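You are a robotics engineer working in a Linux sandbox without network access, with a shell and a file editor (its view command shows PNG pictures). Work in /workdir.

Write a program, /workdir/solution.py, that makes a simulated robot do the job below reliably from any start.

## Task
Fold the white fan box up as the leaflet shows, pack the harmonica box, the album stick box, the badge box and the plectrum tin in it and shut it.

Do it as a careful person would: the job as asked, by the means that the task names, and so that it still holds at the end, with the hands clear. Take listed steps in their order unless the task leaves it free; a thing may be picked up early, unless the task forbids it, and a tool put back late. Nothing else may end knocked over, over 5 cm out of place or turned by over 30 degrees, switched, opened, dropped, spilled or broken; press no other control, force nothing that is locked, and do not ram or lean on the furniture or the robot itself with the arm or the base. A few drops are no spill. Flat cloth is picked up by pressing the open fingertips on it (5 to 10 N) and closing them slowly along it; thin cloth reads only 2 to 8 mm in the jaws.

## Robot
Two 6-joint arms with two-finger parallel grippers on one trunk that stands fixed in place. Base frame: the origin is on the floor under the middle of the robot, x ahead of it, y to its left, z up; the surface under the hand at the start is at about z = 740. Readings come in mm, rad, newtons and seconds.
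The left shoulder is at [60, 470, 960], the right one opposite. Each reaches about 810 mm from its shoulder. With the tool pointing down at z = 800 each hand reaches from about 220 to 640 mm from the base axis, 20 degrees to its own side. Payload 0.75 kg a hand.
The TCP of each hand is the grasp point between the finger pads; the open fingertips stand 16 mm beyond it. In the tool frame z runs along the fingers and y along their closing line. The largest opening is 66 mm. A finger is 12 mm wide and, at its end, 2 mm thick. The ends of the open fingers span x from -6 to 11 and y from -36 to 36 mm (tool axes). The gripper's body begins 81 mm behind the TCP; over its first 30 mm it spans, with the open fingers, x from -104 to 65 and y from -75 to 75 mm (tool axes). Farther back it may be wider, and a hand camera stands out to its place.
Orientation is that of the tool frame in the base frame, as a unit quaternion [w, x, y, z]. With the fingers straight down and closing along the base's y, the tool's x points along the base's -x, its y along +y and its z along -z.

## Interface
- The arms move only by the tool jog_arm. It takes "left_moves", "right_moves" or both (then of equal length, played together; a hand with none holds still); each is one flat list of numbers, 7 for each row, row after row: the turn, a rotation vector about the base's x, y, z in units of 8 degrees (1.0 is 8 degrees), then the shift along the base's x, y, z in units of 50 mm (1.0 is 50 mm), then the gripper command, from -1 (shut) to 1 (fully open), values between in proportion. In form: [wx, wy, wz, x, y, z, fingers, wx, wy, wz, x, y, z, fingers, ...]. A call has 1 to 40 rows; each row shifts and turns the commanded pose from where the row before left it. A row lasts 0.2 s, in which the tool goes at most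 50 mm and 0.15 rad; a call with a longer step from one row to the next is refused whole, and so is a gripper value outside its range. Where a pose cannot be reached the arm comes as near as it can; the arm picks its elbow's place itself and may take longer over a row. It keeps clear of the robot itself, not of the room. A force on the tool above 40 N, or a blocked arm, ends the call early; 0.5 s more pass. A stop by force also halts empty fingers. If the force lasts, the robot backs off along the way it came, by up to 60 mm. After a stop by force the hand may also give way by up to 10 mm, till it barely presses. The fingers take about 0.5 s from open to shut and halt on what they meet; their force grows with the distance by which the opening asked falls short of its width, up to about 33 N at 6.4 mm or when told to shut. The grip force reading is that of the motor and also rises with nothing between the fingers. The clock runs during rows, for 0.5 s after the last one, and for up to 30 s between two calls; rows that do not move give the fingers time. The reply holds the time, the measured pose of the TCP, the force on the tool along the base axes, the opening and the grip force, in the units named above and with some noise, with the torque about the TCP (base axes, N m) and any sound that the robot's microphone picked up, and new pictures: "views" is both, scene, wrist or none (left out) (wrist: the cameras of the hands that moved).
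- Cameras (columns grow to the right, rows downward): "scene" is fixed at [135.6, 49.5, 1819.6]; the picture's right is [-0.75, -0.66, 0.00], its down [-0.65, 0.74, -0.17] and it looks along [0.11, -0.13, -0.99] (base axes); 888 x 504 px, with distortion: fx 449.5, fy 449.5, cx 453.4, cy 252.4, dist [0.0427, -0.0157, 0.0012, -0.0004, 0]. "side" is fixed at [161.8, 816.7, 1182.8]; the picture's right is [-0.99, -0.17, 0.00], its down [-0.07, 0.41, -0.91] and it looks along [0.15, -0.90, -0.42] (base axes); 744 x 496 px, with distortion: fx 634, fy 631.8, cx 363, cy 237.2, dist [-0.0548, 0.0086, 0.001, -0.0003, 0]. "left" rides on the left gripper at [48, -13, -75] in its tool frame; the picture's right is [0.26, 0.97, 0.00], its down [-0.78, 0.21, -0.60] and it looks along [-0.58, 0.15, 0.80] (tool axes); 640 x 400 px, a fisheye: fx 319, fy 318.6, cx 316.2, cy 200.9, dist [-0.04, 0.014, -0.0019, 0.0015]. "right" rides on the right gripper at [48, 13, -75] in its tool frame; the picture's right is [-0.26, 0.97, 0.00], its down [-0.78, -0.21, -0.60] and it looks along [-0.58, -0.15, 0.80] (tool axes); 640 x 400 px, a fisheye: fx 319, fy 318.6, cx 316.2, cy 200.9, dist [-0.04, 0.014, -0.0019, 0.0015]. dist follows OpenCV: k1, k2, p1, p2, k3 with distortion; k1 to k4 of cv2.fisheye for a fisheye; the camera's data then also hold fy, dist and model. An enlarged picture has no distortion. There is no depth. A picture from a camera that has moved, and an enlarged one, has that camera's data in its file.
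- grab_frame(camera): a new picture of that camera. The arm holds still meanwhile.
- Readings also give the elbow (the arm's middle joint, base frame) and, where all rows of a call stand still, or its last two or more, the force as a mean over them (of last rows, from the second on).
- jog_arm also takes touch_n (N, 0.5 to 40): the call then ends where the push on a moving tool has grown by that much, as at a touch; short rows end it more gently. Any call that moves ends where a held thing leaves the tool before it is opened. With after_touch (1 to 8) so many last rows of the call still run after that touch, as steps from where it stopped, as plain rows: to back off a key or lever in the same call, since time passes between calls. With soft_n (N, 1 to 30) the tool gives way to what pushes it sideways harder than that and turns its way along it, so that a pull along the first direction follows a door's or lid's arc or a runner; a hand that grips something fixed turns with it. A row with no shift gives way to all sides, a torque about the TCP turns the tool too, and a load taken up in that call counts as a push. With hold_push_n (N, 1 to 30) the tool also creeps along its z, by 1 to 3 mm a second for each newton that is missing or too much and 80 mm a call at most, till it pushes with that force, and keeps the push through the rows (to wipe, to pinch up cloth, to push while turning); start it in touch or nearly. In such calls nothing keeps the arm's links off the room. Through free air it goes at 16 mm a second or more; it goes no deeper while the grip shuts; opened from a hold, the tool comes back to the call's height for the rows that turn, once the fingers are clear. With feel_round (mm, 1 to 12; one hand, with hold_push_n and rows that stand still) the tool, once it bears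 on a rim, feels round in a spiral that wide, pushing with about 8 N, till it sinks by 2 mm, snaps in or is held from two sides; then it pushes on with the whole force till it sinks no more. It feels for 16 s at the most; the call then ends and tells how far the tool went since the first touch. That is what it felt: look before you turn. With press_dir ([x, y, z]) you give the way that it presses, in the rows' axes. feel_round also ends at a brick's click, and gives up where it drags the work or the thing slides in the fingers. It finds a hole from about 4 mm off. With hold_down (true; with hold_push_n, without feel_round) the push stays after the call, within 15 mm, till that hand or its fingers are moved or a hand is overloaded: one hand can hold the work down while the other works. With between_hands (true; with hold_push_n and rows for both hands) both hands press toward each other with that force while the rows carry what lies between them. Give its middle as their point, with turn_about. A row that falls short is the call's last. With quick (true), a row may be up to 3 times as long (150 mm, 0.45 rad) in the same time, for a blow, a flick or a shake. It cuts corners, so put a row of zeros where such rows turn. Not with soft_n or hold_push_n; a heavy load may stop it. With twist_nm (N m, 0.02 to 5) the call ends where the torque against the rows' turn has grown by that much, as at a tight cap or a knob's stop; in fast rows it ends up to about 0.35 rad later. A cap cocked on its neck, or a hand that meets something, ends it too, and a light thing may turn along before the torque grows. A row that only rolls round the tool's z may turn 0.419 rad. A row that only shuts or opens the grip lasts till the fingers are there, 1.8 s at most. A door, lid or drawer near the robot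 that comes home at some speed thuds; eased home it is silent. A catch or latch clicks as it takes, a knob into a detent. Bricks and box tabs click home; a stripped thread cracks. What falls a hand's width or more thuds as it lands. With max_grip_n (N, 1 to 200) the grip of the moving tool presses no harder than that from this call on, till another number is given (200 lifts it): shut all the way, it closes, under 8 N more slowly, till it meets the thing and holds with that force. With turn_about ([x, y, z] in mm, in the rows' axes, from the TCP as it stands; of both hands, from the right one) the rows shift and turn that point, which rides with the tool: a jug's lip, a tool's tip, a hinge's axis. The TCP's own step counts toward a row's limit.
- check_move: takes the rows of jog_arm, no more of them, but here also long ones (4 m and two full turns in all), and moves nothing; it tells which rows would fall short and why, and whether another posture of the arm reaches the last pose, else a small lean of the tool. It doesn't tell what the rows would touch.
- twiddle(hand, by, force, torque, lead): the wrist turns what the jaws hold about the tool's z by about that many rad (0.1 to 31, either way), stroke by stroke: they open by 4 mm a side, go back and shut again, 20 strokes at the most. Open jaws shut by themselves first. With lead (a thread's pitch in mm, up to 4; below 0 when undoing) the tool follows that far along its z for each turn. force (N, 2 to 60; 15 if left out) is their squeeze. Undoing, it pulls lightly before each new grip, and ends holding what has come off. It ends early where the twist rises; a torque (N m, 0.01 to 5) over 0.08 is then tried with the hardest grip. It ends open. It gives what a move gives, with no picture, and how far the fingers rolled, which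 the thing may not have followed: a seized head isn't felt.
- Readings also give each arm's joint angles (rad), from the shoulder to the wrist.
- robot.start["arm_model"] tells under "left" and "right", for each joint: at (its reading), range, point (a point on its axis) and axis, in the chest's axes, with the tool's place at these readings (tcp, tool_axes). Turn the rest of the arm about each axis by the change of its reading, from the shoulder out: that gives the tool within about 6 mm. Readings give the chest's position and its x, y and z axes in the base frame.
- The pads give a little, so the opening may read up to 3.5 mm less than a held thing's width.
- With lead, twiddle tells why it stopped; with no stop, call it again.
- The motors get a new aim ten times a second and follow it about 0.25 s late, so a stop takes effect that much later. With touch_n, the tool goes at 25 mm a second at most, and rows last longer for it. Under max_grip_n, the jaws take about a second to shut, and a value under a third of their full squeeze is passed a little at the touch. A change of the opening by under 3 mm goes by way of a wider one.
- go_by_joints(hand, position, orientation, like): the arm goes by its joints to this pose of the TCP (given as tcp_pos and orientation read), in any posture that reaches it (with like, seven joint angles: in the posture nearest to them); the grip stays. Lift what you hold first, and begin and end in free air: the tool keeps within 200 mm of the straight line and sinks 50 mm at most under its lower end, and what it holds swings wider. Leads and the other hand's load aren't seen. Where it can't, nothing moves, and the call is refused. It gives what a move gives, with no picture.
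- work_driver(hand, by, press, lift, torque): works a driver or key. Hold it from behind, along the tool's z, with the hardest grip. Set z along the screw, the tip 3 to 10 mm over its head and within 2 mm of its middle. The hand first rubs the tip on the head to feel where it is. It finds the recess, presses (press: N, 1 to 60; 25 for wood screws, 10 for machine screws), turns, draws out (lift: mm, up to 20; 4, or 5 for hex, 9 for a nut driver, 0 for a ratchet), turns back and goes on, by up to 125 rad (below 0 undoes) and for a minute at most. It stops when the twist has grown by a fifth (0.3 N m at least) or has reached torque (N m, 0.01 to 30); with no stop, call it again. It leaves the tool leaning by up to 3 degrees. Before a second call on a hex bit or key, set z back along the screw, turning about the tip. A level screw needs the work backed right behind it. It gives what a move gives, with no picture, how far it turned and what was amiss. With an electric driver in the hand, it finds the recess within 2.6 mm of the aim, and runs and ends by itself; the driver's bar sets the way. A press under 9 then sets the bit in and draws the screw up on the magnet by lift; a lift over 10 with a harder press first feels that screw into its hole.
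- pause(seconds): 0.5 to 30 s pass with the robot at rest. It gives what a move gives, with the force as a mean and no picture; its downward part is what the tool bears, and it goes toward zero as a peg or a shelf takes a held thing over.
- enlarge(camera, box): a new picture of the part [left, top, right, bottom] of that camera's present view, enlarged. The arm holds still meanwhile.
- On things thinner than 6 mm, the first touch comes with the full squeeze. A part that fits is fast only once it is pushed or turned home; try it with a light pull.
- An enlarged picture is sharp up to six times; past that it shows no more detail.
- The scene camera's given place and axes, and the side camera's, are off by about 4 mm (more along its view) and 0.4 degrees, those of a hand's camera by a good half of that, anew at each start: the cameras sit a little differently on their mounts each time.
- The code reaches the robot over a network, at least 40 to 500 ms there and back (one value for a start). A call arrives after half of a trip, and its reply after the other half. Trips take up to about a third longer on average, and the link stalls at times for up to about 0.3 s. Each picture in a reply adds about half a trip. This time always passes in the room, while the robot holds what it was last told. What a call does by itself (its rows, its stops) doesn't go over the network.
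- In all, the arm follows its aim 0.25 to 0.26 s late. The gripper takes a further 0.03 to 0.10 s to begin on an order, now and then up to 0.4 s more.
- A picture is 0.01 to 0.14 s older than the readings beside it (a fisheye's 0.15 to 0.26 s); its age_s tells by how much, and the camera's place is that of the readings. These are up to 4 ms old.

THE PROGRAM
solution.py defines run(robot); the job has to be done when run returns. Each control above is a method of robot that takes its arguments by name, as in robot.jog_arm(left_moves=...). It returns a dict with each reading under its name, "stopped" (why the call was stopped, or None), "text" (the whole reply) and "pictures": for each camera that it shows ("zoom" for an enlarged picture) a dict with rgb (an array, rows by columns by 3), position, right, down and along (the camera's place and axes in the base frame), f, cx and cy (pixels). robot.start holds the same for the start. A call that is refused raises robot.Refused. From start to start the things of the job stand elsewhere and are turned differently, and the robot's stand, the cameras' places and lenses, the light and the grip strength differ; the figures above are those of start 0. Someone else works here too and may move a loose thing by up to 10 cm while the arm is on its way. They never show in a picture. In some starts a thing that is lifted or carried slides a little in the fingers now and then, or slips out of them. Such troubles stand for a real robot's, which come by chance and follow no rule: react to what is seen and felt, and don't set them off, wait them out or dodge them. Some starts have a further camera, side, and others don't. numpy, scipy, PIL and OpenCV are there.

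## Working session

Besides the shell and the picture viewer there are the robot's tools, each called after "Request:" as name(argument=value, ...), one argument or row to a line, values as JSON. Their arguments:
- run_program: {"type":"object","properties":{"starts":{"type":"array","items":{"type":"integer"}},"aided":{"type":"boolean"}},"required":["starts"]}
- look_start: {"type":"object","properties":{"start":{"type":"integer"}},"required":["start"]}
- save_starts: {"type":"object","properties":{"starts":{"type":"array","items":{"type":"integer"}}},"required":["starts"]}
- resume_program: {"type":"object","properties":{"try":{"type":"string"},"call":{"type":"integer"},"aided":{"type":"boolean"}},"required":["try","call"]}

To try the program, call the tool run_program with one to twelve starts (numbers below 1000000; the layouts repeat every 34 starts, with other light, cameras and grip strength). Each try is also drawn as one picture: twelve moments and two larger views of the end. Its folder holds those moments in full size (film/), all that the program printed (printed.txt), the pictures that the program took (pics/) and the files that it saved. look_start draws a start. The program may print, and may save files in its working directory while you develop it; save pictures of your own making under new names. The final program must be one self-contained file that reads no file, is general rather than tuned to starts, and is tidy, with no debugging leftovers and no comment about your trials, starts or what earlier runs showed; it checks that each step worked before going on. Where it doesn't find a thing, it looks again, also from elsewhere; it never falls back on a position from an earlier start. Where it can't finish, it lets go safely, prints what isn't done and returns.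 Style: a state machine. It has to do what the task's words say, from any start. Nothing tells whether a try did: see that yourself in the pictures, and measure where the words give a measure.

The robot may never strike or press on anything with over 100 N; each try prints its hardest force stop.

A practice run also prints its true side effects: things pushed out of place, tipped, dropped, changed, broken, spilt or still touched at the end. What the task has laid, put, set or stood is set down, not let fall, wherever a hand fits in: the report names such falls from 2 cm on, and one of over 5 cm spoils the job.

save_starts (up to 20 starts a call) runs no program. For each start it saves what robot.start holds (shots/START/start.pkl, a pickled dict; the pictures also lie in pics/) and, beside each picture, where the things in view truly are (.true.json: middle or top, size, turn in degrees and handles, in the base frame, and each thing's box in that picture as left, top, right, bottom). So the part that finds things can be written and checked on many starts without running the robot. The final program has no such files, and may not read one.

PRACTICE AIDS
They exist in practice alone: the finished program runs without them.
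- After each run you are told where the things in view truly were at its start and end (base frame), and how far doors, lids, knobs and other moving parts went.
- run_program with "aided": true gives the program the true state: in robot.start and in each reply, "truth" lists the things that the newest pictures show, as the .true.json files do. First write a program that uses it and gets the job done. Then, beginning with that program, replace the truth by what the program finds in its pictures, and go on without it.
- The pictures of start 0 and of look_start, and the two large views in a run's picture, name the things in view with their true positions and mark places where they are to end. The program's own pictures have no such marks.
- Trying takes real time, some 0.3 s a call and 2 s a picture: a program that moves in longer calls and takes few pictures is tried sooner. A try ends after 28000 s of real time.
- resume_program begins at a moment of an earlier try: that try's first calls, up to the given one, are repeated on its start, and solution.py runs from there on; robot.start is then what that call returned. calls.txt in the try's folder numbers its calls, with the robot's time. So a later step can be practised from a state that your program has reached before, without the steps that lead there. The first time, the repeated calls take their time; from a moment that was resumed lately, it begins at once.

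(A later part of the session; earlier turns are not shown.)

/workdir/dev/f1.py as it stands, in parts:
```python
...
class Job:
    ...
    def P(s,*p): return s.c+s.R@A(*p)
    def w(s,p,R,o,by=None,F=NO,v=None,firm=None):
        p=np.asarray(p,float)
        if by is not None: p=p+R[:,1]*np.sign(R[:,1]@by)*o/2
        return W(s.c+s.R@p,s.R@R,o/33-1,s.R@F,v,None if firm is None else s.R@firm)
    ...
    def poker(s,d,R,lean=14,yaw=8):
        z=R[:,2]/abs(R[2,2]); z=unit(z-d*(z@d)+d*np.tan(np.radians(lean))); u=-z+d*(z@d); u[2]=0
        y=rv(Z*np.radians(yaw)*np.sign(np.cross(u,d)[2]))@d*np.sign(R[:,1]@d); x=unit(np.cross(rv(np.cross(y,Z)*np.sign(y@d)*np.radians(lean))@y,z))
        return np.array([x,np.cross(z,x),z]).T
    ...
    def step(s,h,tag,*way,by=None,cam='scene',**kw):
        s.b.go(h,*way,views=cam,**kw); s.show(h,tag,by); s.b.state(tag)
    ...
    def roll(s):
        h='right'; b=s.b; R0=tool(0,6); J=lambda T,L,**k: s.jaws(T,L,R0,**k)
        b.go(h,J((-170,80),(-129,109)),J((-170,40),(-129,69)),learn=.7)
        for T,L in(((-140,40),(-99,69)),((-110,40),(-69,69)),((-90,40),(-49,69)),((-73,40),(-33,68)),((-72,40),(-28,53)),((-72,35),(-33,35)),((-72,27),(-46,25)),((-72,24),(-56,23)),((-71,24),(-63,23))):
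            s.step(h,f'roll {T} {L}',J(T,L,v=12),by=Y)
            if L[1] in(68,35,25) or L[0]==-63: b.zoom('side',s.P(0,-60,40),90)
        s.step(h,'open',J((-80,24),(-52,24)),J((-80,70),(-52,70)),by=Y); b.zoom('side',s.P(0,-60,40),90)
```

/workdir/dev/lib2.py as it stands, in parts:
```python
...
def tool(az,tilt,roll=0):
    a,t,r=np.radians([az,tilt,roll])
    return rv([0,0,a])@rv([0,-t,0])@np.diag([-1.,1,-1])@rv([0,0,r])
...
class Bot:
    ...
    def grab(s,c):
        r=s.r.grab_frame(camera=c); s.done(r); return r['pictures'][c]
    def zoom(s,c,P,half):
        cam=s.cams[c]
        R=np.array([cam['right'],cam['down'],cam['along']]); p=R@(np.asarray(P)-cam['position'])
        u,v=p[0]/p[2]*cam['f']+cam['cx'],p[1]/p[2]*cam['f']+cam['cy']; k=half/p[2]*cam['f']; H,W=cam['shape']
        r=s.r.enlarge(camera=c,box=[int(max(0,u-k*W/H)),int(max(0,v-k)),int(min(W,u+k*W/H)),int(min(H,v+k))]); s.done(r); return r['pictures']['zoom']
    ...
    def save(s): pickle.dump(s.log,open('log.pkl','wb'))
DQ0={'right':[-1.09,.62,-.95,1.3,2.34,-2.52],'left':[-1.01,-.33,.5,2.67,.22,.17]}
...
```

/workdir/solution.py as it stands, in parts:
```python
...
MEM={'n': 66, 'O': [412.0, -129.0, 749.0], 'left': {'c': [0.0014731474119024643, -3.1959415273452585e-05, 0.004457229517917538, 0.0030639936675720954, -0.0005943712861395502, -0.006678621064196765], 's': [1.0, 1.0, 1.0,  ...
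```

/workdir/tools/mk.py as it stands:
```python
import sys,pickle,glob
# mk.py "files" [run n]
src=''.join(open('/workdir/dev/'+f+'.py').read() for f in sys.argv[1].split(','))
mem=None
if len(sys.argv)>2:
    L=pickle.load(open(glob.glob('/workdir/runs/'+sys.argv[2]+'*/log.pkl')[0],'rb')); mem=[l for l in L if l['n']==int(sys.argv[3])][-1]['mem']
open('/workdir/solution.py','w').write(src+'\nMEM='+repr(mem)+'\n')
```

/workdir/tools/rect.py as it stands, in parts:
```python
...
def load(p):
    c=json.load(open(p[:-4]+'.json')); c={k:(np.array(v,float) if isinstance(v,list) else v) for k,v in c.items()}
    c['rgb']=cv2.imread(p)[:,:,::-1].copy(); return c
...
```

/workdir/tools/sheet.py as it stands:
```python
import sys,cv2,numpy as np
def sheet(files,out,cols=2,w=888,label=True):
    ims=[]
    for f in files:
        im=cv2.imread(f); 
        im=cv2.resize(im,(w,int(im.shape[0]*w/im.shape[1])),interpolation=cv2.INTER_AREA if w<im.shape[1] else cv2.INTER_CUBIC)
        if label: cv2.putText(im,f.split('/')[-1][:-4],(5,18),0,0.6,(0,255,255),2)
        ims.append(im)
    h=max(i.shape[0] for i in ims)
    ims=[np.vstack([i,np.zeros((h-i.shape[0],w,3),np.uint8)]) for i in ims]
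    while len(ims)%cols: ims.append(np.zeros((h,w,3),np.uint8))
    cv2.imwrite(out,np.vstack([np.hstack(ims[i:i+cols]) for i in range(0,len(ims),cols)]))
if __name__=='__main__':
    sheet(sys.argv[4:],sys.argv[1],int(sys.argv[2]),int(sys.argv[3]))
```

View /workdir/start0/pics/000_scene.png

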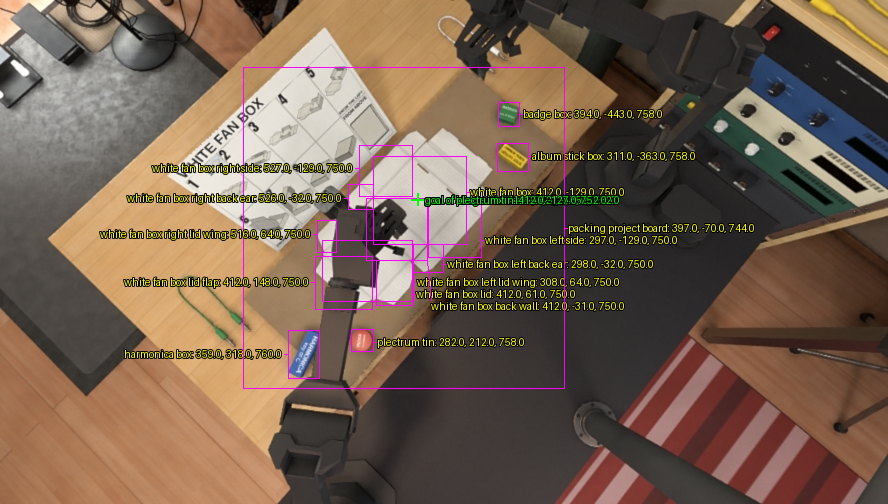

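```bash
cd /workdir; ls pics runs/034_start0 runs/034_start0/pics runs/034_start0/film; cat runs/034_start0/printed.txt | tail -60; cat dev/model.py; python3 - <<'E'
import json
d=json.load(open('shots/0/pics/000_scene.true.json'))
for t in (d if isinstance(d,list) else d.get('things',d)): print(t)
E
```

```text
pics:

runs/034_start0:
calls.txt
film
film.png
log.pkl
pics
printed.txt
solution.py

runs/034_start0/film:
00_68s.png
01_86s.png
02_106s.png
03_115s.png
04_127s.png
05_134s.png
06_137s.png
07_140s.png
08_147s.png
09_152s.png
10_157s.png
11_160s.png

runs/034_start0/pics:
087_scene.json
087_scene.png
088_scene.json
088_scene.png
093_scene.json
093_scene.png
097_scene.json
097_scene.png
100_scene.json
100_scene.png
101_scene.json
101_scene.png
102_scene.json
102_scene.png
103_scene.json
103_scene.png
104_scene.json
104_scene.png
105_scene.json
105_scene.png
106_scene.json
106_scene.png
107_scene.json
107_scene.png
108_scene.json
108_scene.png
109_side.json
109_side.png
110_scene.json
110_scene.png
111_side.json
111_side.png
113_scene.json
113_scene.png
114_scene.json
114_scene.png
115_scene.json
115_scene.png
116_scene.json
116_scene.png
117_zoom.json
117_zoom.png
118_scene.json
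118_scene.png
119_scene.json
119_scene.png
120_zoom.json
120_zoom.png
121_scene.json
121_scene.png
122_zoom.json
122_zoom.png
123_scene.json
123_scene.png
124_scene.json
124_scene.png
125_zoom.json
125_zoom.png
126_scene.json
126_scene.png
127_zoom.json
127_zoom.png
[70] hold l [ 0.  34.5  8.8] err [ 0.  -0.5  2.1] F [ 4.  -5.  24.5] w 29.8 t 114.5
[71] held box [-6. 15.  1.] -1.0 0 {'lbe': 56, 'rbe': 61, 'ls': 66, 'rs': 62, 'lfe': 64}
[74] edge r [   5.3 -179.7    1. ] err [-0.3 -1.5  0.2] F [ -2.2 -12.1   3.9] w 66.0 t 120.6
[75] primed r [   4.1 -183.8    4.7] err [-1.2  0.3 -1.8] F [ 2.8  1.3 -2. ] w 64.5 t 122.3
[75] primed box [-7. 15.  1.] -1.0 0 {'lbe': 56, 'rbe': 61, 'ls': 66, 'rs': 62, 'lfe': 64, 'rfe': 66}
[77] edge r [   4.3 -179.5    1.1] err [-1.4 -1.6  0.2] F [-0.9 -9.   0. ] w 65.3 t 125.2
[78] end up r [   4.6 -174.7   28.6] err [ 0.4 -3.1 -0.6] F [-0.5 -9.9 -1.2] w 65.4 t 127.3
[78] end up box [-7. 15.  1.] 0.0 0 {'lbe': 56, 'rbe': 61, 'ls': 66, 'rs': 62, 'iw': 8, 'wt': 9, 'fw': 7, 'lfe': 64, 'rfe': 66}
   79 ['stopped in row 7 (right hand): the force on the tool passed its limit at 40 N (the readings are from after the stop); the commanded pose is now the measured one']
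  STOP stopped in row 7 (right hand): the force on the tool passed its limit at 40 N (the readings are from after the stop); the commanded pose is now the measured one
[79] under r [  12.  -176.5    0.7] err [0. 0. 0.] F [ 0.3 -0.7 -0.6] w 64.2 t 129.8
[79] under box [-4. 19.  1.] 1.0 0 {'lbe': 56, 'rbe': 61, 'ls': 66, 'rs': 62, 'iw': 1, 'wt': 1, 'lfe': 64, 'rfe': 66}
[80] corner r [   2.2 -113.3    0.9] err [-2.2  6.8 -0.1] F [-2.2 -4.2  2.9] w 64.1 t 133.0
[80] corner box [-3. 81.  1.] -2.0 0 {'lbe': 56, 'rbe': 61, 'ls': 66, 'rs': 62, 'lfe': 64, 'rfe': 66}
[81] front 15 r [   3.7 -112.4   13.9] err [-0.8  3.4  1.8] F [ 0.4 -0.7 -3.1] w 64.1 t 134.2
[81] front 15 box [-3. 83.  1.] -2.0 0 {'lbe': 56, 'rbe': 61, 'ls': 66, 'rs': 62, 'lfe': 64, 'rfe': 66}
[82] front 30 r [   3.6 -104.4   23.4] err [-0.8  4.5  1.5] F [ 0.7 -1.3 -2.8] w 64.1 t 135.4
[82] front 30 box [-3. 83.  1.] -2.0 0 {'lbe': 56, 'rbe': 61, 'ls': 66, 'rs': 62, 'lfe': 64, 'rfe': 66}
[83] front 45 r [  2.2 -96.3  30.9] err [-2.2  4.5  1.2] F [ 0.1 -0.9 -0.9] w 64.1 t 136.6
[83] front 45 box [-3. 83.  1.] -2.0 0 {'lbe': 56, 'rbe': 61, 'ls': 66, 'rs': 62, 'lfe': 64, 'rfe': 66}
[84] front 60 r [  1.7 -85.5  35.8] err [-2.8  5.9  1.1] F [-1.4 -3.4  0.2] w 64.1 t 137.8
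[84] front 60 box [-3. 83.  1.] -2.0 0 {'lbe': 56, 'rbe': 61, 'ls': 66, 'rs': 62, 'lfe': 64, 'rfe': 66}
[85] front 75 r [  1.9 -76.1  39.8] err [-2.6  5.8  1.1] F [-1.8 -2.   1.1] w 64.1 t 139.0
[85] front 75 box [-3. 83.  1.] -2.0 0 {'lbe': 56, 'rbe': 61, 'ls': 66, 'rs': 62, 'lfe': 64, 'rfe': 66}
[86] front 92 r [  0.8 -64.5  40.1] err [-3.6  5.7 -0.1] F [-2.  -1.7  0.7] w 64.1 t 140.2
[86] front 92 box [-3. 83.  1.] -2.0 0 {'lbe': 56, 'rbe': 61, 'ls': 66, 'rs': 62, 'lfe': 64, 'rfe': 66}
[88] free r [   2.4 -132.9  108.7] err [-2.   1.2 -1.5] F [-0.5 -0.1 -1.5] w 64.1 t 142.3
[88] free box [-3. 83.  1.] -2.0 0 {'lbe': 56, 'rbe': 61, 'ls': 66, 'rs': 62, 'lfe': 64, 'rfe': 66}
[91] roll (-140, 40) (-99, 69) r [   1.4 -138.5   40.9] err [1.5 1.5 1. ] F [-2.  -1.3  1.4] w 50.5 t 146.0
[91] roll (-140, 40) (-99, 69) box [-3. 83.  1.] -2.0 0 {'lbe': 56, 'rbe': 61, 'ls': 66, 'rs': 62, 'lfe': 64, 'rfe': 66}
[92] roll (-110, 40) (-69, 69) r [   1.  -109.4   41. ] err [1.1 0.7 1.1] F [-1.7 -0.5  1.6] w 50.5 t 147.4
[92] roll (-110, 40) (-69, 69) box [-3. 83.  1.] -2.0 0 {'lbe': 56, 'rbe': 61, 'ls': 66, 'rs': 62, 'lfe': 64, 'rfe': 66}
[93] roll (-90, 40) (-49, 69) r [  1.  -88.9  41.5] err [1.  1.2 1.6] F [-3.3 -0.6  0.9] w 50.5 t 148.6
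[93] roll (-90, 40) (-49, 69) box [-3. 83.  1.] -2.0 0 {'lbe': 56, 'rbe': 61, 'ls': 66, 'rs': 62, 'lfe': 64, 'rfe': 66}
[94] roll (-73, 40) (-33, 68) r [  2.3 -71.4  41.6] err [2.5 1.3 1.7] F [-1.9 -1.6  1.6] w 48.5 t 149.8
[94] roll (-73, 40) (-33, 68) box [-3. 83.  1.] -2.0 0 {'lbe': 56, 'rbe': 61, 'ls': 66, 'rs': 62, 'lfe': 64, 'rfe': 66}
[96] roll (-72, 40) (-28, 53) r [  1.9 -70.6  40.8] err [2.  1.2 0.7] F [-1.9 -2.1  1.2] w 45.5 t 151.9
[96] roll (-72, 40) (-28, 53) box [-3. 83.  1.] -2.0 0 {'lbe': 56, 'rbe': 61, 'ls': 66, 'rs': 62, 'lfe': 64, 'rfe': 66}
[97] roll (-72, 35) (-33, 35) r [  0.5 -70.3  37.1] err [0.8 1.8 2.3] F [-1.7 -2.5  1.1] w 39.1 t 153.4
[97] roll (-72, 35) (-33, 35) box [-3. 83.  1.] -2.0 0 {'lbe': 56, 'rbe': 61, 'ls': 66, 'rs': 62, 'lfe': 64, 'rfe': 66}
[99] roll (-72, 27) (-46, 25) r [  1.8 -70.3  28.3] err [1.9 1.7 1.4] F [-2.  -2.7  0.7] w 26.2 t 155.2
[99] roll (-72, 27) (-46, 25) box [-3. 83.  1.] -2.0 0 {'lbe': 56, 'rbe': 61, 'ls': 66, 'rs': 62, 'lfe': 64, 'rfe': 66}
[101] roll (-72, 24) (-56, 23) r [  0.1 -70.8  23.9] err [ 0.2  1.4 -0. ] F [ 2.   2.2 -1.3] w 16.4 t 156.6
[101] roll (-72, 24) (-56, 23) box [-3. 83.  1.] -2.0 0 {'lbe': 56, 'rbe': 61, 'ls': 66, 'rs': 62, 'lfe': 64, 'rfe': 66}
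[102] roll (-71, 24) (-63, 23) r [  2.3 -69.8  26.1] err [2.4 1.5 2.1] F [-1.3 -2.   1.2] w 8.6 t 157.6
[102] roll (-71, 24) (-63, 23) box [-3. 83.  1.] -2.0 0 {'lbe': 56, 'rbe': 61, 'ls': 66, 'rs': 62, 'lfe': 64, 'rfe': 66}
[104] open r [  0.8 -78.7  70.8] err [0.9 1.4 0.8] F [-0.8  0.6 -1.5] w 28.1 t 159.5
[104] open box [-3. 83.  1.] -2.0 0 {'lbe': 56, 'rbe': 61, 'ls': 66, 'rs': 62, 'lfe': 64, 'rfe': 66}
def project(c,P):
    p=(np.asarray(P,float)-c['position'])@np.array([c['right'],c['down'],c['along']]).T
    d=c.get('dist')
    if d is not None and c.get('model')=='fisheye':
        r=np.hypot(p[...,0],p[...,1]); th=np.arctan2(r,p[...,2]); t2=th*th
        s=th*(1+t2*(d[0]+t2*(d[1]+t2*(d[2]+t2*d[3]))))/np.maximum(r,1e-9); x=p[...,0]*s; y=p[...,1]*s
    else:
        z=np.maximum(p[...,2],1e-3); x=p[...,0]/z; y=p[...,1]/z
        if d is not None:
            r2=np.minimum(x*x+y*y,2); k=1+r2*(d[0]+r2*(d[1]+r2*d[4]))
            x,y=x*k+2*d[2]*x*y+d[3]*(r2+2*x*x), y*k+d[2]*(r2+2*y*y)+2*d[3]*x*y
    return np.stack([x*c['f']+c['cx'],y*c.get('fy',c['f'])+c['cy']],-1)
HALF=[(67.3,297.7),(79,256.5),(85,255.5),(85,248),(127,232),(127,175.3),(117.7,157.3),(109.7,145.2),(101,135.7),(92.2,130.3),(85,128.6),(85,123.5),(88.7,122.6),(88.7,72),(92.3,69),(92.3,126),(127.5,126),(137.6,105.4),(137.4,69.3),(139.4,68.3),(139.4,-68.2),(137.4,-68.8),(137.4,-108.4),(127.4,-128),(92.2,-128),(92.2,-68.7),(90,-76),(90,-122.6),(85.5,-123),(82.6,-178.2),(67,-178.2),(63.8,-181.3),(33.5,-181.3),(31,-178.2)]
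OUT=HALF+[(-x,y) for x,y in HALF[::-1]]
SLOTS=[[(30.2,-62.8),(30.2,-68),(67.2,-68),(67.2,-62.8)],[(-67.2,-62.8),(-67.2,-68),(-30.2,-68),(-30.2,-62.8)]]
def flat_edges(step=4):
    P=[];N=[]
    for poly in [OUT]+SLOTS:
        for a,b in zip(poly,poly[1:]+poly[:1]):
            a,b=np.array(a),np.array(b); L=np.linalg.norm(b-a)
            if L<4: continue
            t=(b-a)/L; n=max(1,int(L/step))
            for i in range(n): P.append([*(a+(b-a)*(i+.5)/n),3]); N.append([-t[1],t[0],0])
    return np.array(P),np.array(N)
def moved(c,w,t,about):
    R=rv(w); d=dict(c); d['position']=about+R@(c['position']-about)+t
    for k in('right','down','along'): d[k]=R@c[k]
    return d
{'name': 'white fan box', 'centre': [412.0, -129.0, 750.0], 'size': [178.0, 143.0, 3.0], 'yaw': 0.0, 'tilt': 0, 'foot_top_z': [749.0, 752.0], 'box': [373, 156, 466, 244]}
{'name': 'harmonica box', 'centre': [359.0, 318.0, 760.0], 'size': [104.0, 32.0, 22.0], 'yaw': 108.0, 'tilt': 0, 'foot_top_z': [749.0, 771.0], 'box': [288, 330, 319, 378]}
{'name': 'white fan box inside', 'top': [412.0, -127.0, 752.0], 'size': [151.0, 106.0], 'yaw': 0.0}
{'name': 'album stick box', 'centre': [311.0, -363.0, 758.0], 'size': [70.0, 30.0, 18.0], 'yaw': -176.0, 'tilt': 0, 'foot_top_z': [749.0, 767.0], 'box': [497, 143, 528, 171]}
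{'name': 'badge box', 'centre': [394.0, -443.0, 758.0], 'size': [44.0, 44.0, 18.0], 'yaw': -158.0, 'tilt': 0, 'foot_top_z': [749.0, 767.0], 'box': [498, 102, 519, 126]}
{'name': 'plectrum tin', 'centre': [282.0, 212.0, 758.0], 'size': [49.0, 49.0, 18.0], 'yaw': -55.0, 'tilt': 0, 'foot_top_z': [749.0, 767.0], 'box': [351, 329, 373, 351]}
{'name': 'white fan box left lid wing', 'centre': [308.0, 64.0, 750.0], 'handles': [[292.0, 76.0, 750.0]], 'moves': 'turns', 'axis': [0.0, 1.0, 0.0], 'pivot': [327.0, 61.0, 750.0], 'now': 0.0, 'shut_open': [90.0, 0.0], 'box': [376, 260, 413, 305]}
{'name': 'white fan box lid', 'centre': [412.0, 61.0, 750.0], 'moves': 'turns', 'axis': [1.0, 0.0, 0.0], 'pivot': [412.0, -6.0, 750.0], 'now': 0.0, 'shut_open': [90.0, 0.0], 'box': [322, 240, 412, 301]}
{'name': 'white fan box left back ear', 'centre': [298.0, -32.0, 750.0], 'handles': [[308.0, -10.0, 750.0]], 'moves': 'turns', 'axis': [1.0, 0.0, 0.0], 'pivot': [297.0, -60.0, 750.0], 'now': 0.0, 'shut_open': [90.0, 0.0], 'box': [413, 244, 443, 272]}
{'name': 'white fan box back wall', 'centre': [412.0, -31.0, 750.0], 'moves': 'turns', 'axis': [1.0, 0.0, 0.0], 'pivot': [412.0, -57.0, 750.0], 'now': -0.0, 'shut_open': [90.0, 0.0], 'box': [366, 198, 427, 260]}
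{'name': 'packing project board', 'centre': [397.0, -70.0, 744.0], 'size': [800.0, 330.0, 9.0], 'yaw': -90.0, 'tilt': 0, 'foot_top_z': [740.0, 749.0], 'box': [243, 67, 564, 388]}
{'name': 'white fan box lid flap', 'centre': [412.0, 148.0, 750.0], 'handles': [[412.0, 162.0, 750.0]], 'moves': 'turns', 'axis': [1.0, 0.0, 0.0], 'pivot': [412.0, 127.0, 750.0], 'now': 0.0, 'shut_open': [90.0, 0.0], 'box': [315, 256, 372, 309]}
{'name': 'white fan box left side', 'centre': [297.0, -129.0, 750.0], 'moves': 'turns', 'axis': [0.0, 1.0, 0.0], 'pivot': [323.0, -129.0, 750.0], 'now': 0.0, 'shut_open': [90.0, 0.0], 'box': [428, 203, 481, 257]}
{'name': 'white fan box right lid wing', 'centre': [516.0, 64.0, 750.0], 'handles': [[531.0, 76.0, 750.0]], 'moves': 'turns', 'axis': [0.0, -1.0, 0.0], 'pivot': [496.0, 61.0, 750.0], 'now': 0.0, 'shut_open': [90.0, 0.0], 'box': [317, 220, 336, 252]}
{'name': 'white fan box right back ear', 'centre': [526.0, -32.0, 750.0], 'handles': [[522.0, -10.0, 750.0]], 'moves': 'turns', 'axis': [1.0, 0.0, 0.0], 'pivot': [527.0, -60.0, 750.0], 'now': 0.0, 'shut_open': [90.0, 0.0], 'box': [348, 184, 373, 209]}
{'name': 'white fan box right side', 'centre': [527.0, -129.0, 750.0], 'moves': 'turns', 'axis': [0.0, -1.0, 0.0], 'pivot': [501.0, -129.0, 750.0], 'now': 0.0, 'shut_open': [90.0, 0.0], 'box': [359, 145, 412, 196]}
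```

```bash
cd /workdir
cat > dev/e16.py <<'E'
def run(robot):
    b=Bot(robot,DQ0,MEM); b.grab('scene'); j=Job(b)
    h='right'; d=Y; R=j.poker(d,tool(0,10)); x=4
    for y,z,f in((-169,38,4),(-158,46,3),(-140,46,3),(-120,46,3),(-100,45,3),(-85,44,3),(-71,43,3)):
        j.step(h,f'front {y}',j.w((x,y,z),R,66,d,f*d+1.5*Z,8),by=d)
        if y in(-140,-100,-71): b.zoom('side',j.P(0,-60,40),110)
    j.step(h,'free',j.w((x,-100,35),R,66,d),j.w((x,-125,35),R,66,d),j.w((x,-135,110),R,66,d),by=d); b.zoom('side',j.P(0,-60,40),110); b.zoom('scene',j.P(0,-30,40),130)
    b.save()
E
python3 tools/mk.py lib2,f1,e16 034 78
```

```text
(no output)
```

Request:
resume_program(
  try="034_start0",
  call=78,
  aided=true,
)

```text
start 0: the program ran to its end; ended at 140 s after 14 calls; force stops 0; side effects: fan box is still touched; picture: runs/035_start0/film.png
truly, at the start (base frame, mm): white fan box middle [412.0, -129.0, 750.0], turned 0.0 degrees; harmonica box middle [359.0, 318.0, 760.0], turned 108.0 degrees; white fan box inside top [412.0, -127.0, 752.0], turned 0.0 degrees; album stick box middle [311.0, -363.0, 758.0], turned -176.0 degrees; badge box middle [394.0, -443.0, 758.0], turned -158.0 degrees; plectrum tin middle [282.0, 212.0, 758.0], turned -55.0 degrees; white fan box left lid wing middle [308.0, 64.0, 750.0], turned to 0.0 degrees (shut 90.0, open 0.0); white fan box lid middle [412.0, 61.0, 750.0], turned to 0.0 degrees (shut 90.0, open 0.0); white fan box left back ear middle [298.0, -32.0, 750.0], turned to 0.0 degrees (shut 90.0, open 0.0); white fan box back wall middle [412.0, -31.0, 750.0], turned to -0.0 degrees (shut 90.0, open 0.0); packing project board middle [397.0, -70.0, 744.0], turned -90.0 degrees; white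 fan box lid flap middle [412.0, 148.0, 750.0], turned to 0.0 degrees (shut 90.0, open 0.0); white fan box left side middle [297.0, -129.0, 750.0], turned to 0.0 degrees (shut 90.0, open 0.0); white fan box right lid wing middle [516.0, 64.0, 750.0], turned to 0.0 degrees (shut 90.0, open 0.0); white fan box right back ear middle [526.0, -32.0, 750.0], turned to 0.0 degrees (shut 90.0, open 0.0); white fan box right side middle [527.0, -129.0, 750.0], turned to 0.0 degrees (shut 90.0, open 0.0)
truly, at the end (base frame, mm): white fan box middle [405.0, -113.0, 750.0], turned 0.0 degrees; harmonica box middle [359.0, 318.0, 760.0], turned 108.0 degrees; white fan box inside top [405.0, -112.0, 752.0], turned 0.0 degrees; album stick box middle [311.0, -363.0, 758.0], turned -176.0 degrees; badge box middle [394.0, -443.0, 758.0], turned -158.0 degrees; plectrum tin middle [282.0, 212.0, 758.0], turned -55.0 degrees; packing project board middle [397.0, -70.0, 744.0], turned -90.0 degrees; white fan box back wall middle [406.0, -16.0, 750.0], turned to 0.2 degrees (shut 90.0, open 0.0); white fan box inner wall middle [404.0, -238.0, 814.0], turned to 1.4 degrees (shut 90.0, open 0.0); white fan box right back ear middle [484.0, -32.0, 785.0], turned to 61.5 degrees (shut 90.0, open 0.0); white fan box left back ear middle [325.0, -29.0, 784.0], turned to 56.7 degrees (shut 90.0, open 0.0); white fan box wall top middle [405.0, -224.0, 789.0], turned to 15.5 degrees (shut 90.0, open 0.0); white fan box right side middle [506.0, -114.0, 773.0], turned to 62.8 degrees (shut 90.0, open 0.0); white fan box left side middle [304.0, -113.0, 773.0], turned to 61.0 degrees (shut 90.0, open 0.0); white fan box front wall middle [405.0, -203.0, 768.0], turned to 43.7 degrees (shut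 90.0, open 0.0); white fan box right front ear middle [481.0, -192.0, 786.0], turned to 70.0 degrees (shut 90.0, open 0.0)
truly, parts that move: white fan box left lid wing turns from 90 (shut) to 0 (open) degrees: 0 at the start, 0 to 0 on the way, 0 at the end; white fan box lid turns from 90 (shut) to 0 (open) degrees: 0 at the start, 0 to 0 on the way, 0 at the end; white fan box left back ear turns from 90 (shut) to 0 (open) degrees: 0 at the start, 0 to 56.7 on the way, 56.7 at the end; white fan box back wall turns from 90 (shut) to 0 (open) degrees: -0 at the start, -0 to 0.2 on the way, 0.2 at the end; white fan box lid flap turns from 90 (shut) to 0 (open) degrees: 0 at the start, 0 to 0 on the way, 0 at the end; white fan box left side turns from 90 (shut) to 0 (open) degrees: 0 at the start, 0 to 66.2 on the way, 61 at the end; white fan box right lid wing turns from 90 (shut) to 0 (open) degrees: 0 at the start, 0 to 0 on the way, 0 at the end; white fan box right back ear turns from 90 (shut) to 0 (open) degrees: 0 at the start, 0 to 63 on the way, 61.5 at the end
[80] front -169 r [   4.5 -172.    37.7] err [ 0.9 -3.4 -0.5] F [-1.7 -3.8 -3.2] w 65.1 t 128.8
[80] front -169 box [-7. 15.  1.] 0.0 0 {'iw': 8, 'wt': 9, 'fw': 12, 'rbe': 61, 'lbe': 56, 'rfe': 66, 'lfe': 64, 'rs': 62}
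[81] front -158 r [   6.1 -164.9   46.5] err [ 2.6 -7.4  0.3] F [-1.1 -6.4 -0.2] w 65.0 t 130.0
[81] front -158 box [-7. 16.  1.] 0.0 0 {'iw': 12, 'wt': 13, 'fw': 15, 'rbe': 61, 'lbe': 56, 'rfe': 66, 'lfe': 64, 'rs': 62}
[82] front -140 r [   8.  -146.7   48.7] err [ 4.5 -7.3  2.5] F [-3.3 -7.8  4.7] w 65.0 t 131.4
[82] front -140 box [-7. 16.  1.] 0.0 0 {'iw': 14, 'wt': 22, 'fw': 21, 'rbe': 61, 'lbe': 56, 'rfe': 66, 'lfe': 64, 'rs': 62}
[84] front -120 r [   7.4 -124.1   48.1] err [ 3.5 -4.6  1.9] F [-2.  -6.1  1.4] w 64.9 t 133.1
[84] front -120 box [-7. 16.  1.] 0.0 0 {'iw': 8, 'wt': 34, 'fw': 31, 'rbe': 61, 'lbe': 56, 'rfe': 66, 'lfe': 64, 'rs': 62}
[85] front -100 r [   8.1 -104.4   47. ] err [ 4.2 -4.9  1.9] F [-1.9 -6.   1.4] w 64.9 t 134.5
[85] front -100 box [-7. 16.  1.] 0.0 0 {'iw': 1, 'wt': 19, 'fw': 55, 'rbe': 61, 'lbe': 56, 'rfe': 70, 'lfe': 70, 'rs': 62}
[87] front -85 r [  7.5 -86.7  46.9] err [ 3.5 -2.4  2.9] F [-1.7 -4.8  1.6] w 64.7 t 135.9
[87] front -85 box [-7. 16.  1.] 0.0 0 {'iw': 1, 'wt': 16, 'fw': 74, 'rbe': 61, 'lbe': 56, 'rfe': 81, 'lfe': 81, 'rs': 62}
[88] front -71 r [  7.6 -73.4  46.5] err [ 3.7 -2.9  3.4] F [-2.9 -5.9  2.8] w 65.0 t 137.2
[88] front -71 box [-7. 16.  1.] 0.0 0 {'iw': 1, 'wt': 14, 'fw': 90, 'rbe': 61, 'lbe': 56, 'rfe': 94, 'lfe': 94, 'rs': 62}
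[90] free r [   3.6 -134.9  109.6] err [-0.6 -0.8 -0.6] F [ 0.1  1.3 -2.3] w 64.1 t 139.2
[90] free box [-7. 16.  1.] 0.0 0 {'iw': 1, 'wt': 15, 'fw': 43, 'rbe': 61, 'lbe': 56, 'rfe': 70, 'lfe': 95, 'rs': 62, 'ls': 61}
```

```bash
cd /workdir; python3 tools/sheet.py /tmp/s.png 2 1500 runs/035_start0/pics/*zoom.png
```

```text
(no output)
```

View /tmp/s.png

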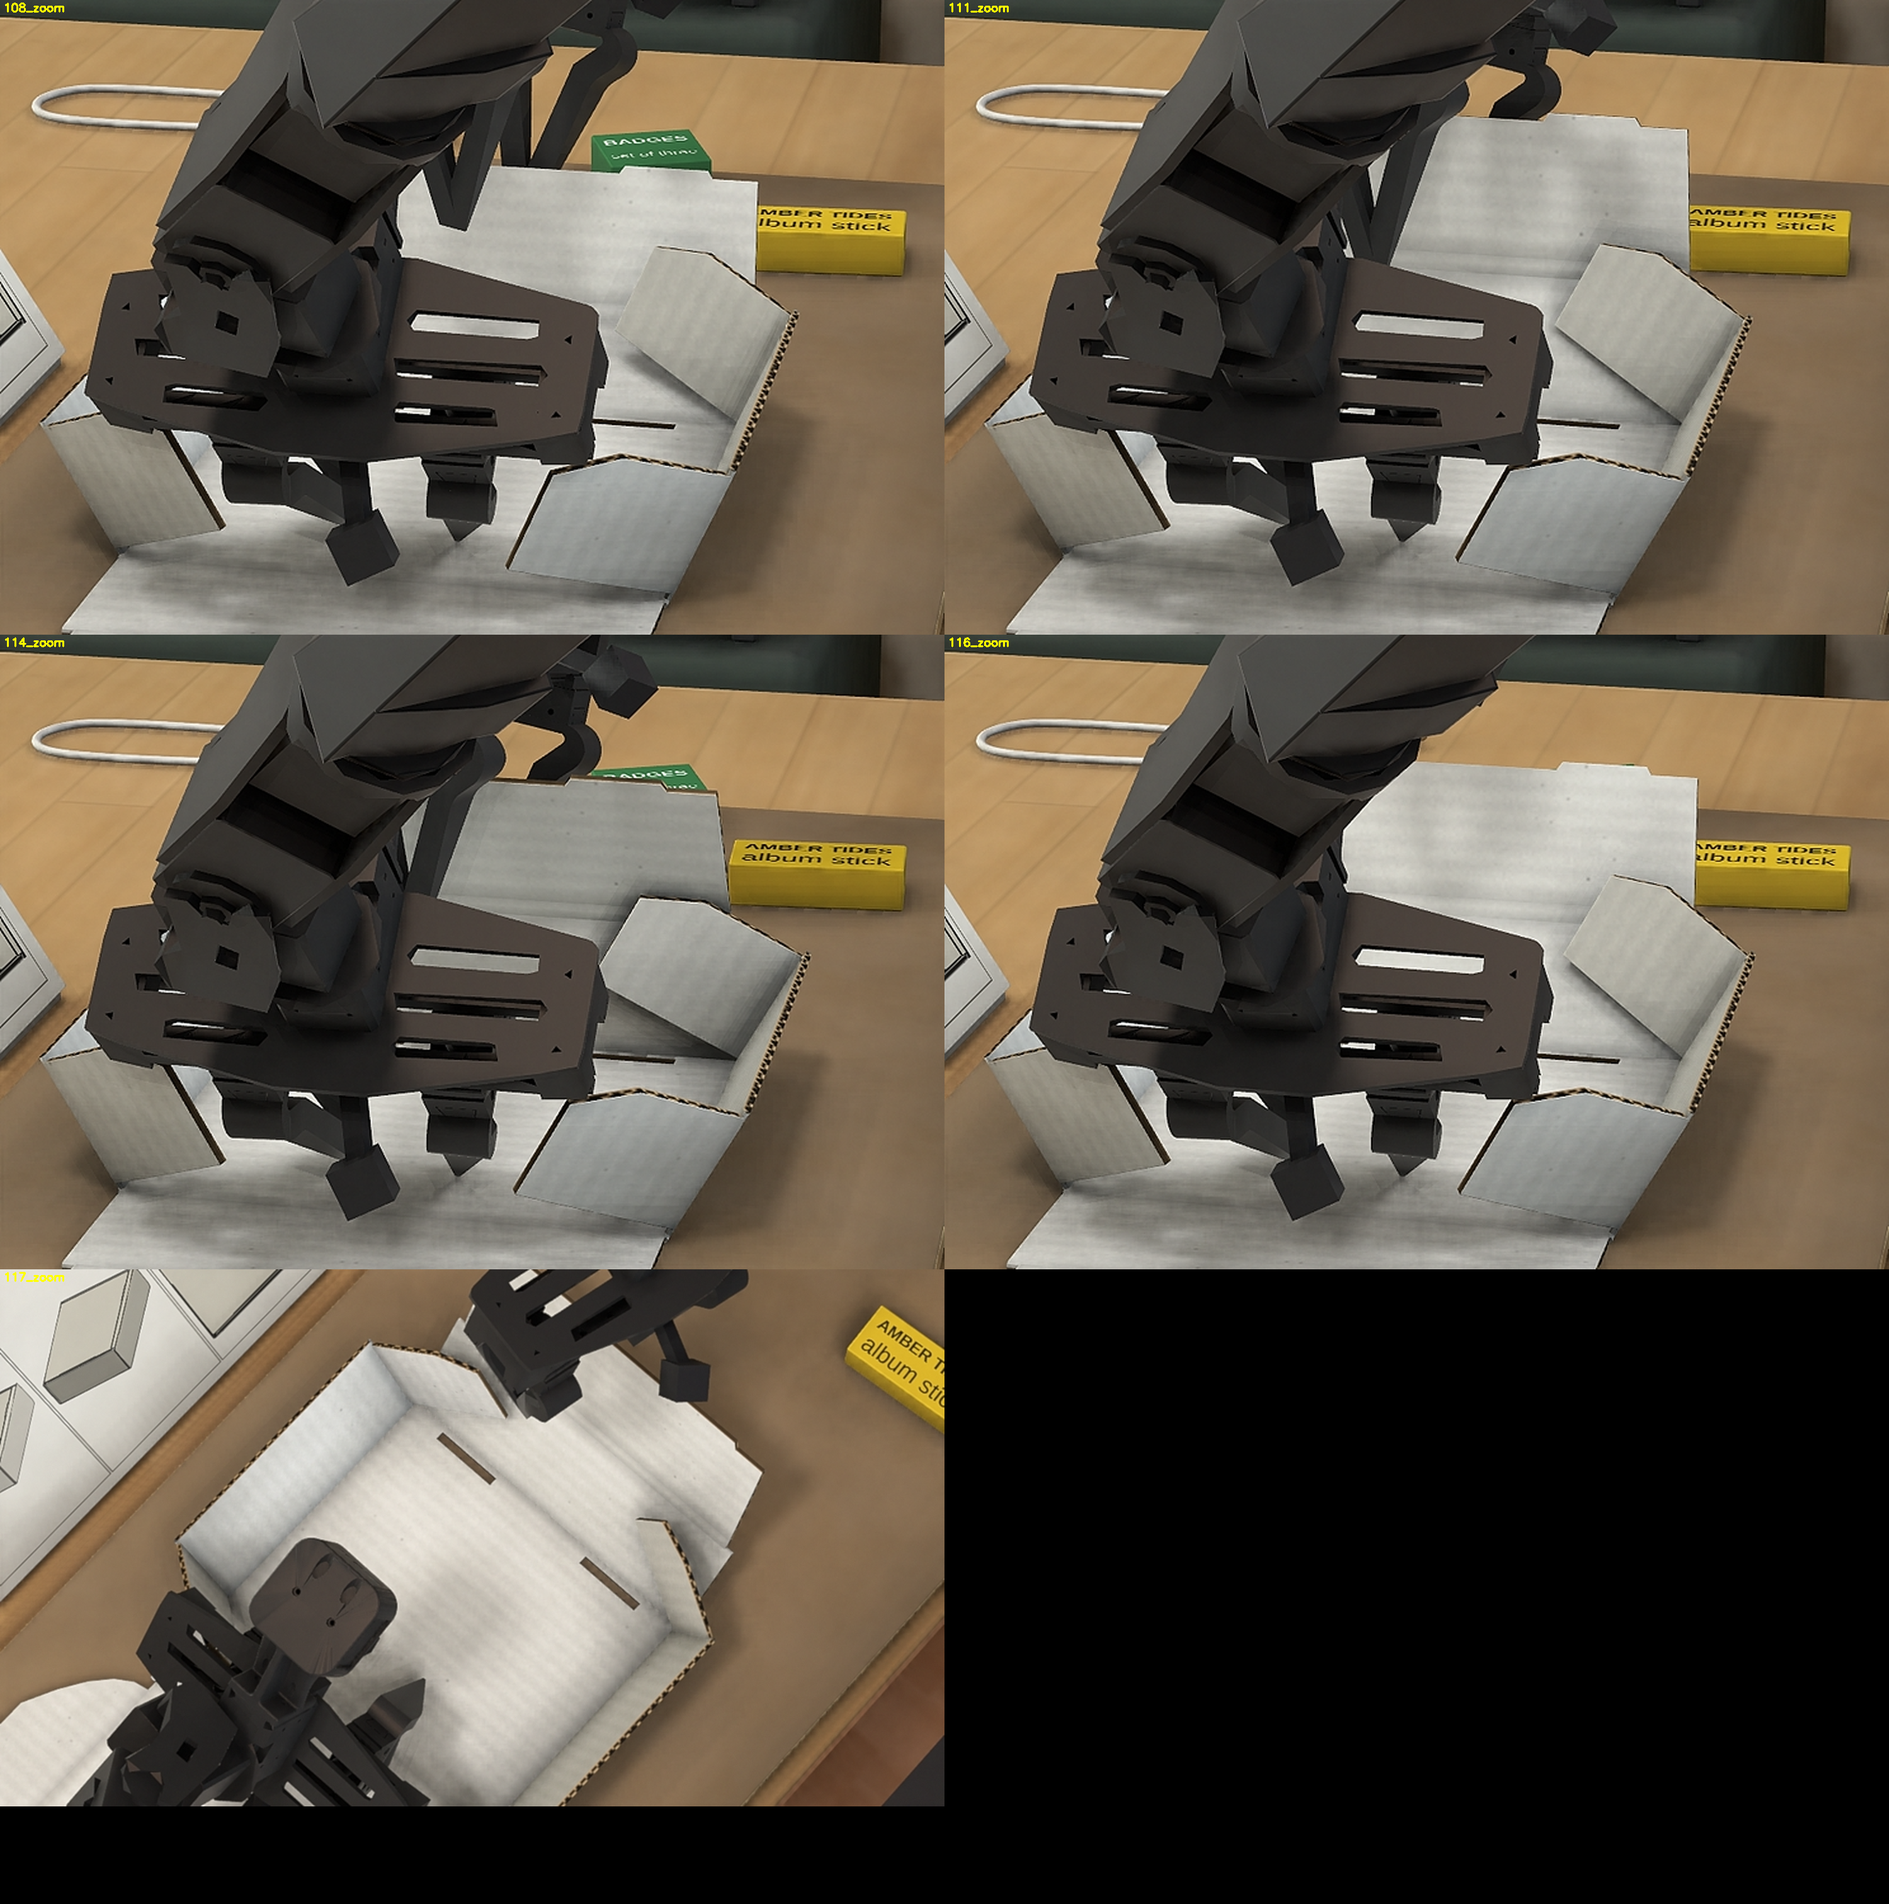

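```bash
cd /workdir; cat > dev/e17.py <<'E'
def run(robot):
    b=Bot(robot,DQ0,MEM); b.grab('scene'); j=Job(b)
    j.roll(); b.zoom('scene',j.P(0,-30,40),130)
    b.save()
E
python3 tools/mk.py lib2,f1,e17 035 90
```

```text
(no output)
```

Request:
resume_program(
  try="035_start0",
  call=90,
  aided=true,
)

```text
start 0: the program ran to its end; ended at 157 s after 18 calls; force stops 0; side effects: fan box is still touched; fan box inner is still touched; picture: runs/036_start0/film.png
truly, at the start (base frame, mm): white fan box middle [412.0, -129.0, 750.0], turned 0.0 degrees; harmonica box middle [359.0, 318.0, 760.0], turned 108.0 degrees; white fan box inside top [412.0, -127.0, 752.0], turned 0.0 degrees; album stick box middle [311.0, -363.0, 758.0], turned -176.0 degrees; badge box middle [394.0, -443.0, 758.0], turned -158.0 degrees; plectrum tin middle [282.0, 212.0, 758.0], turned -55.0 degrees; white fan box left lid wing middle [308.0, 64.0, 750.0], turned to 0.0 degrees (shut 90.0, open 0.0); white fan box lid middle [412.0, 61.0, 750.0], turned to 0.0 degrees (shut 90.0, open 0.0); white fan box left back ear middle [298.0, -32.0, 750.0], turned to 0.0 degrees (shut 90.0, open 0.0); white fan box back wall middle [412.0, -31.0, 750.0], turned to -0.0 degrees (shut 90.0, open 0.0); packing project board middle [397.0, -70.0, 744.0], turned -90.0 degrees; white fan box lid flap middle [412.0, 148.0, 750.0], turned to 0.0 degrees (shut 90.0, open 0.0); white fan box left side middle [297.0, -129.0, 750.0], turned to 0.0 degrees (shut 90.0, open 0.0); white fan box right lid wing middle [516.0, 64.0, 750.0], turned to 0.0 degrees (shut 90.0, open 0.0); white fan box right back ear middle [526.0, -32.0, 750.0], turned to 0.0 degrees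 (shut 90.0, open 0.0); white fan box right side middle [527.0, -129.0, 750.0], turned to 0.0 degrees (shut 90.0, open 0.0)
truly, at the end (base frame, mm): white fan box middle [405.0, -113.0, 750.0], turned 0.0 degrees; harmonica box middle [359.0, 318.0, 760.0], turned 108.0 degrees; white fan box inside top [405.0, -111.0, 752.0], turned 0.0 degrees; album stick box middle [311.0, -363.0, 758.0], turned -176.0 degrees; badge box middle [394.0, -443.0, 758.0], turned -158.0 degrees; plectrum tin middle [282.0, 212.0, 758.0], turned -55.0 degrees; white fan box inner wall middle [405.0, -193.0, 832.0], turned to 0.6 degrees (shut 90.0, open 0.0); packing project board middle [397.0, -70.0, 744.0], turned -90.0 degrees; white fan box wall top middle [404.0, -195.0, 804.0], turned to 14.9 degrees (shut 90.0, open 0.0); white fan box back wall middle [406.0, -16.0, 751.0], turned to 0.3 degrees (shut 90.0, open 0.0); white fan box front wall middle [405.0, -190.0, 776.0], turned to 78.3 degrees (shut 90.0, open 0.0); white fan box right back ear middle [484.0, -32.0, 785.0], turned to 61.5 degrees (shut 90.0, open 0.0); white fan box right front ear middle [479.0, -185.0, 787.0], turned to 83.6 degrees (shut 90.0, open 0.0); white fan box left front ear middle [328.0, -184.0, 787.0], turned to 83.1 degrees (shut 90.0, open 0.0); white fan box left back ear middle [324.0, -29.0, 784.0], turned to 56.7 degrees (shut 90.0, open 0.0); white fan box right side middle [506.0, -114.0, 773.0], turned to 62.6 degrees (shut 90.0, open 0.0)
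truly, parts that move: white fan box left lid wing turns from 90 (shut) to 0 (open) degrees: 0 at the start, 0 to 0 on the way, 0 at the end; white fan box lid turns from 90 (shut) to 0 (open) degrees: 0 at the start, 0 to 0 on the way, 0 at the end; white fan box left back ear turns from 90 (shut) to 0 (open) degrees: 0 at the start, 0 to 56.7 on the way, 56.7 at the end; white fan box back wall turns from 90 (shut) to 0 (open) degrees: -0 at the start, -0 to 0.3 on the way, 0.3 at the end; white fan box lid flap turns from 90 (shut) to 0 (open) degrees: 0 at the start, 0 to 0 on the way, 0 at the end; white fan box left side turns from 90 (shut) to 0 (open) degrees: 0 at the start, 0 to 61 on the way, 61 at the end; white fan box right lid wing turns from 90 (shut) to 0 (open) degrees: 0 at the start, 0 to 0 on the way, 0 at the end; white fan box right back ear turns from 90 (shut) to 0 (open) degrees: 0 at the start, 0 to 61.5 on the way, 61.5 at the end
[93] roll (-140, 40) (-99, 69) r [   0.5 -139.9   40.7] err [0.6 0.1 0.8] F [-2.2 -0.8  0.9] w 50.4 t 142.8
[93] roll (-140, 40) (-99, 69) box [-7. 16.  1.] 0.0 0 {'iw': 1, 'rbe': 61, 'lbe': 56, 'wt': 15, 'rs': 62, 'ls': 61, 'fw': 41, 'rfe': 70, 'lfe': 65}
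[94] roll (-110, 40) (-69, 69) r [   2.5 -110.6   40.8] err [ 2.6 -0.5  0.9] F [-1.6 -2.1  0.7] w 50.7 t 144.4
[94] roll (-110, 40) (-69, 69) box [-7. 16.  1.] 0.0 0 {'iw': 1, 'rbe': 61, 'lbe': 56, 'wt': 15, 'rs': 62, 'ls': 61, 'fw': 47, 'rfe': 70, 'lfe': 65}
[95] roll (-90, 40) (-49, 69) r [  3.3 -94.   40.2] err [ 3.6 -3.8  0.1] F [-2.8 -2.7  1. ] w 50.5 t 145.6
[95] roll (-90, 40) (-49, 69) box [-7. 16.  1.] 0.0 0 {'iw': 1, 'rbe': 61, 'lbe': 56, 'wt': 15, 'rs': 62, 'ls': 61, 'fw': 63, 'rfe': 75, 'lfe': 74}
[96] roll (-73, 40) (-33, 68) r [  4.4 -78.6  40.1] err [ 4.8 -5.3  0.1] F [-2.6 -4.5  1.8] w 49.3 t 146.8
[96] roll (-73, 40) (-33, 68) box [-7. 16.  1.] 0.0 0 {'iw': 1, 'rbe': 61, 'lbe': 56, 'wt': 15, 'rs': 62, 'ls': 61, 'fw': 83, 'rfe': 86, 'lfe': 86}
[98] roll (-72, 40) (-28, 53) r [  3.9 -77.2  40.1] err [ 4.3 -4.8  0.3] F [-1.8 -3.8  1.6] w 46.8 t 148.5
[98] roll (-72, 40) (-28, 53) box [-7. 16.  1.] 0.0 0 {'iw': 1, 'rbe': 61, 'lbe': 56, 'wt': 15, 'rs': 62, 'ls': 61, 'fw': 85, 'rfe': 87, 'lfe': 87}
[99] roll (-72, 35) (-33, 35) r [  3.6 -77.3  35.8] err [ 3.9 -5.   0.8] F [-2.3 -4.3  0.3] w 39.6 t 149.9
[99] roll (-72, 35) (-33, 35) box [-7. 16.  1.] 0.0 0 {'iw': 1, 'rbe': 61, 'lbe': 56, 'wt': 14, 'rs': 62, 'ls': 61, 'fw': 85, 'rfe': 87, 'lfe': 88}
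[101] roll (-72, 27) (-46, 25) r [  4.5 -77.   28.4] err [ 4.7 -4.7  1.4] F [-1.2 -4.7  1.7] w 26.5 t 151.2
[101] roll (-72, 27) (-46, 25) box [-7. 16.  1.] 0.0 0 {'rbe': 61, 'lbe': 56, 'wt': 13, 'rs': 62, 'ls': 61, 'fw': 85, 'rfe': 87, 'lfe': 88}
[103] roll (-72, 24) (-56, 23) r [  3.3 -76.9  23.8] err [ 3.3 -4.8 -0.2] F [ 2.5 -0.2 -2.1] w 16.2 t 152.9
[103] roll (-72, 24) (-56, 23) box [-7. 16.  1.] 0.0 0 {'rbe': 61, 'lbe': 56, 'wt': 13, 'rs': 62, 'ls': 61, 'fw': 85, 'rfe': 87, 'lfe': 87}
[104] roll (-71, 24) (-63, 23) r [  3.6 -76.3  24.8] err [ 3.7 -5.1  0.8] F [-2.  -4.   1.7] w 8.5 t 154.4
[104] roll (-71, 24) (-63, 23) box [-7. 16.  1.] 0.0 0 {'rbe': 61, 'lbe': 56, 'wt': 13, 'rs': 62, 'ls': 61, 'fw': 88, 'rfe': 90, 'lfe': 90}
[106] open r [  1.8 -82.8  68.3] err [ 1.9 -2.9 -1.8] F [ 0.  -0.7 -2.8] w 27.9 t 156.3
[106] open box [-7. 16.  1.] 0.0 0 {'rbe': 61, 'lbe': 56, 'wt': 14, 'rs': 62, 'ls': 61, 'fw': 78, 'rfe': 83, 'lfe': 83}
```

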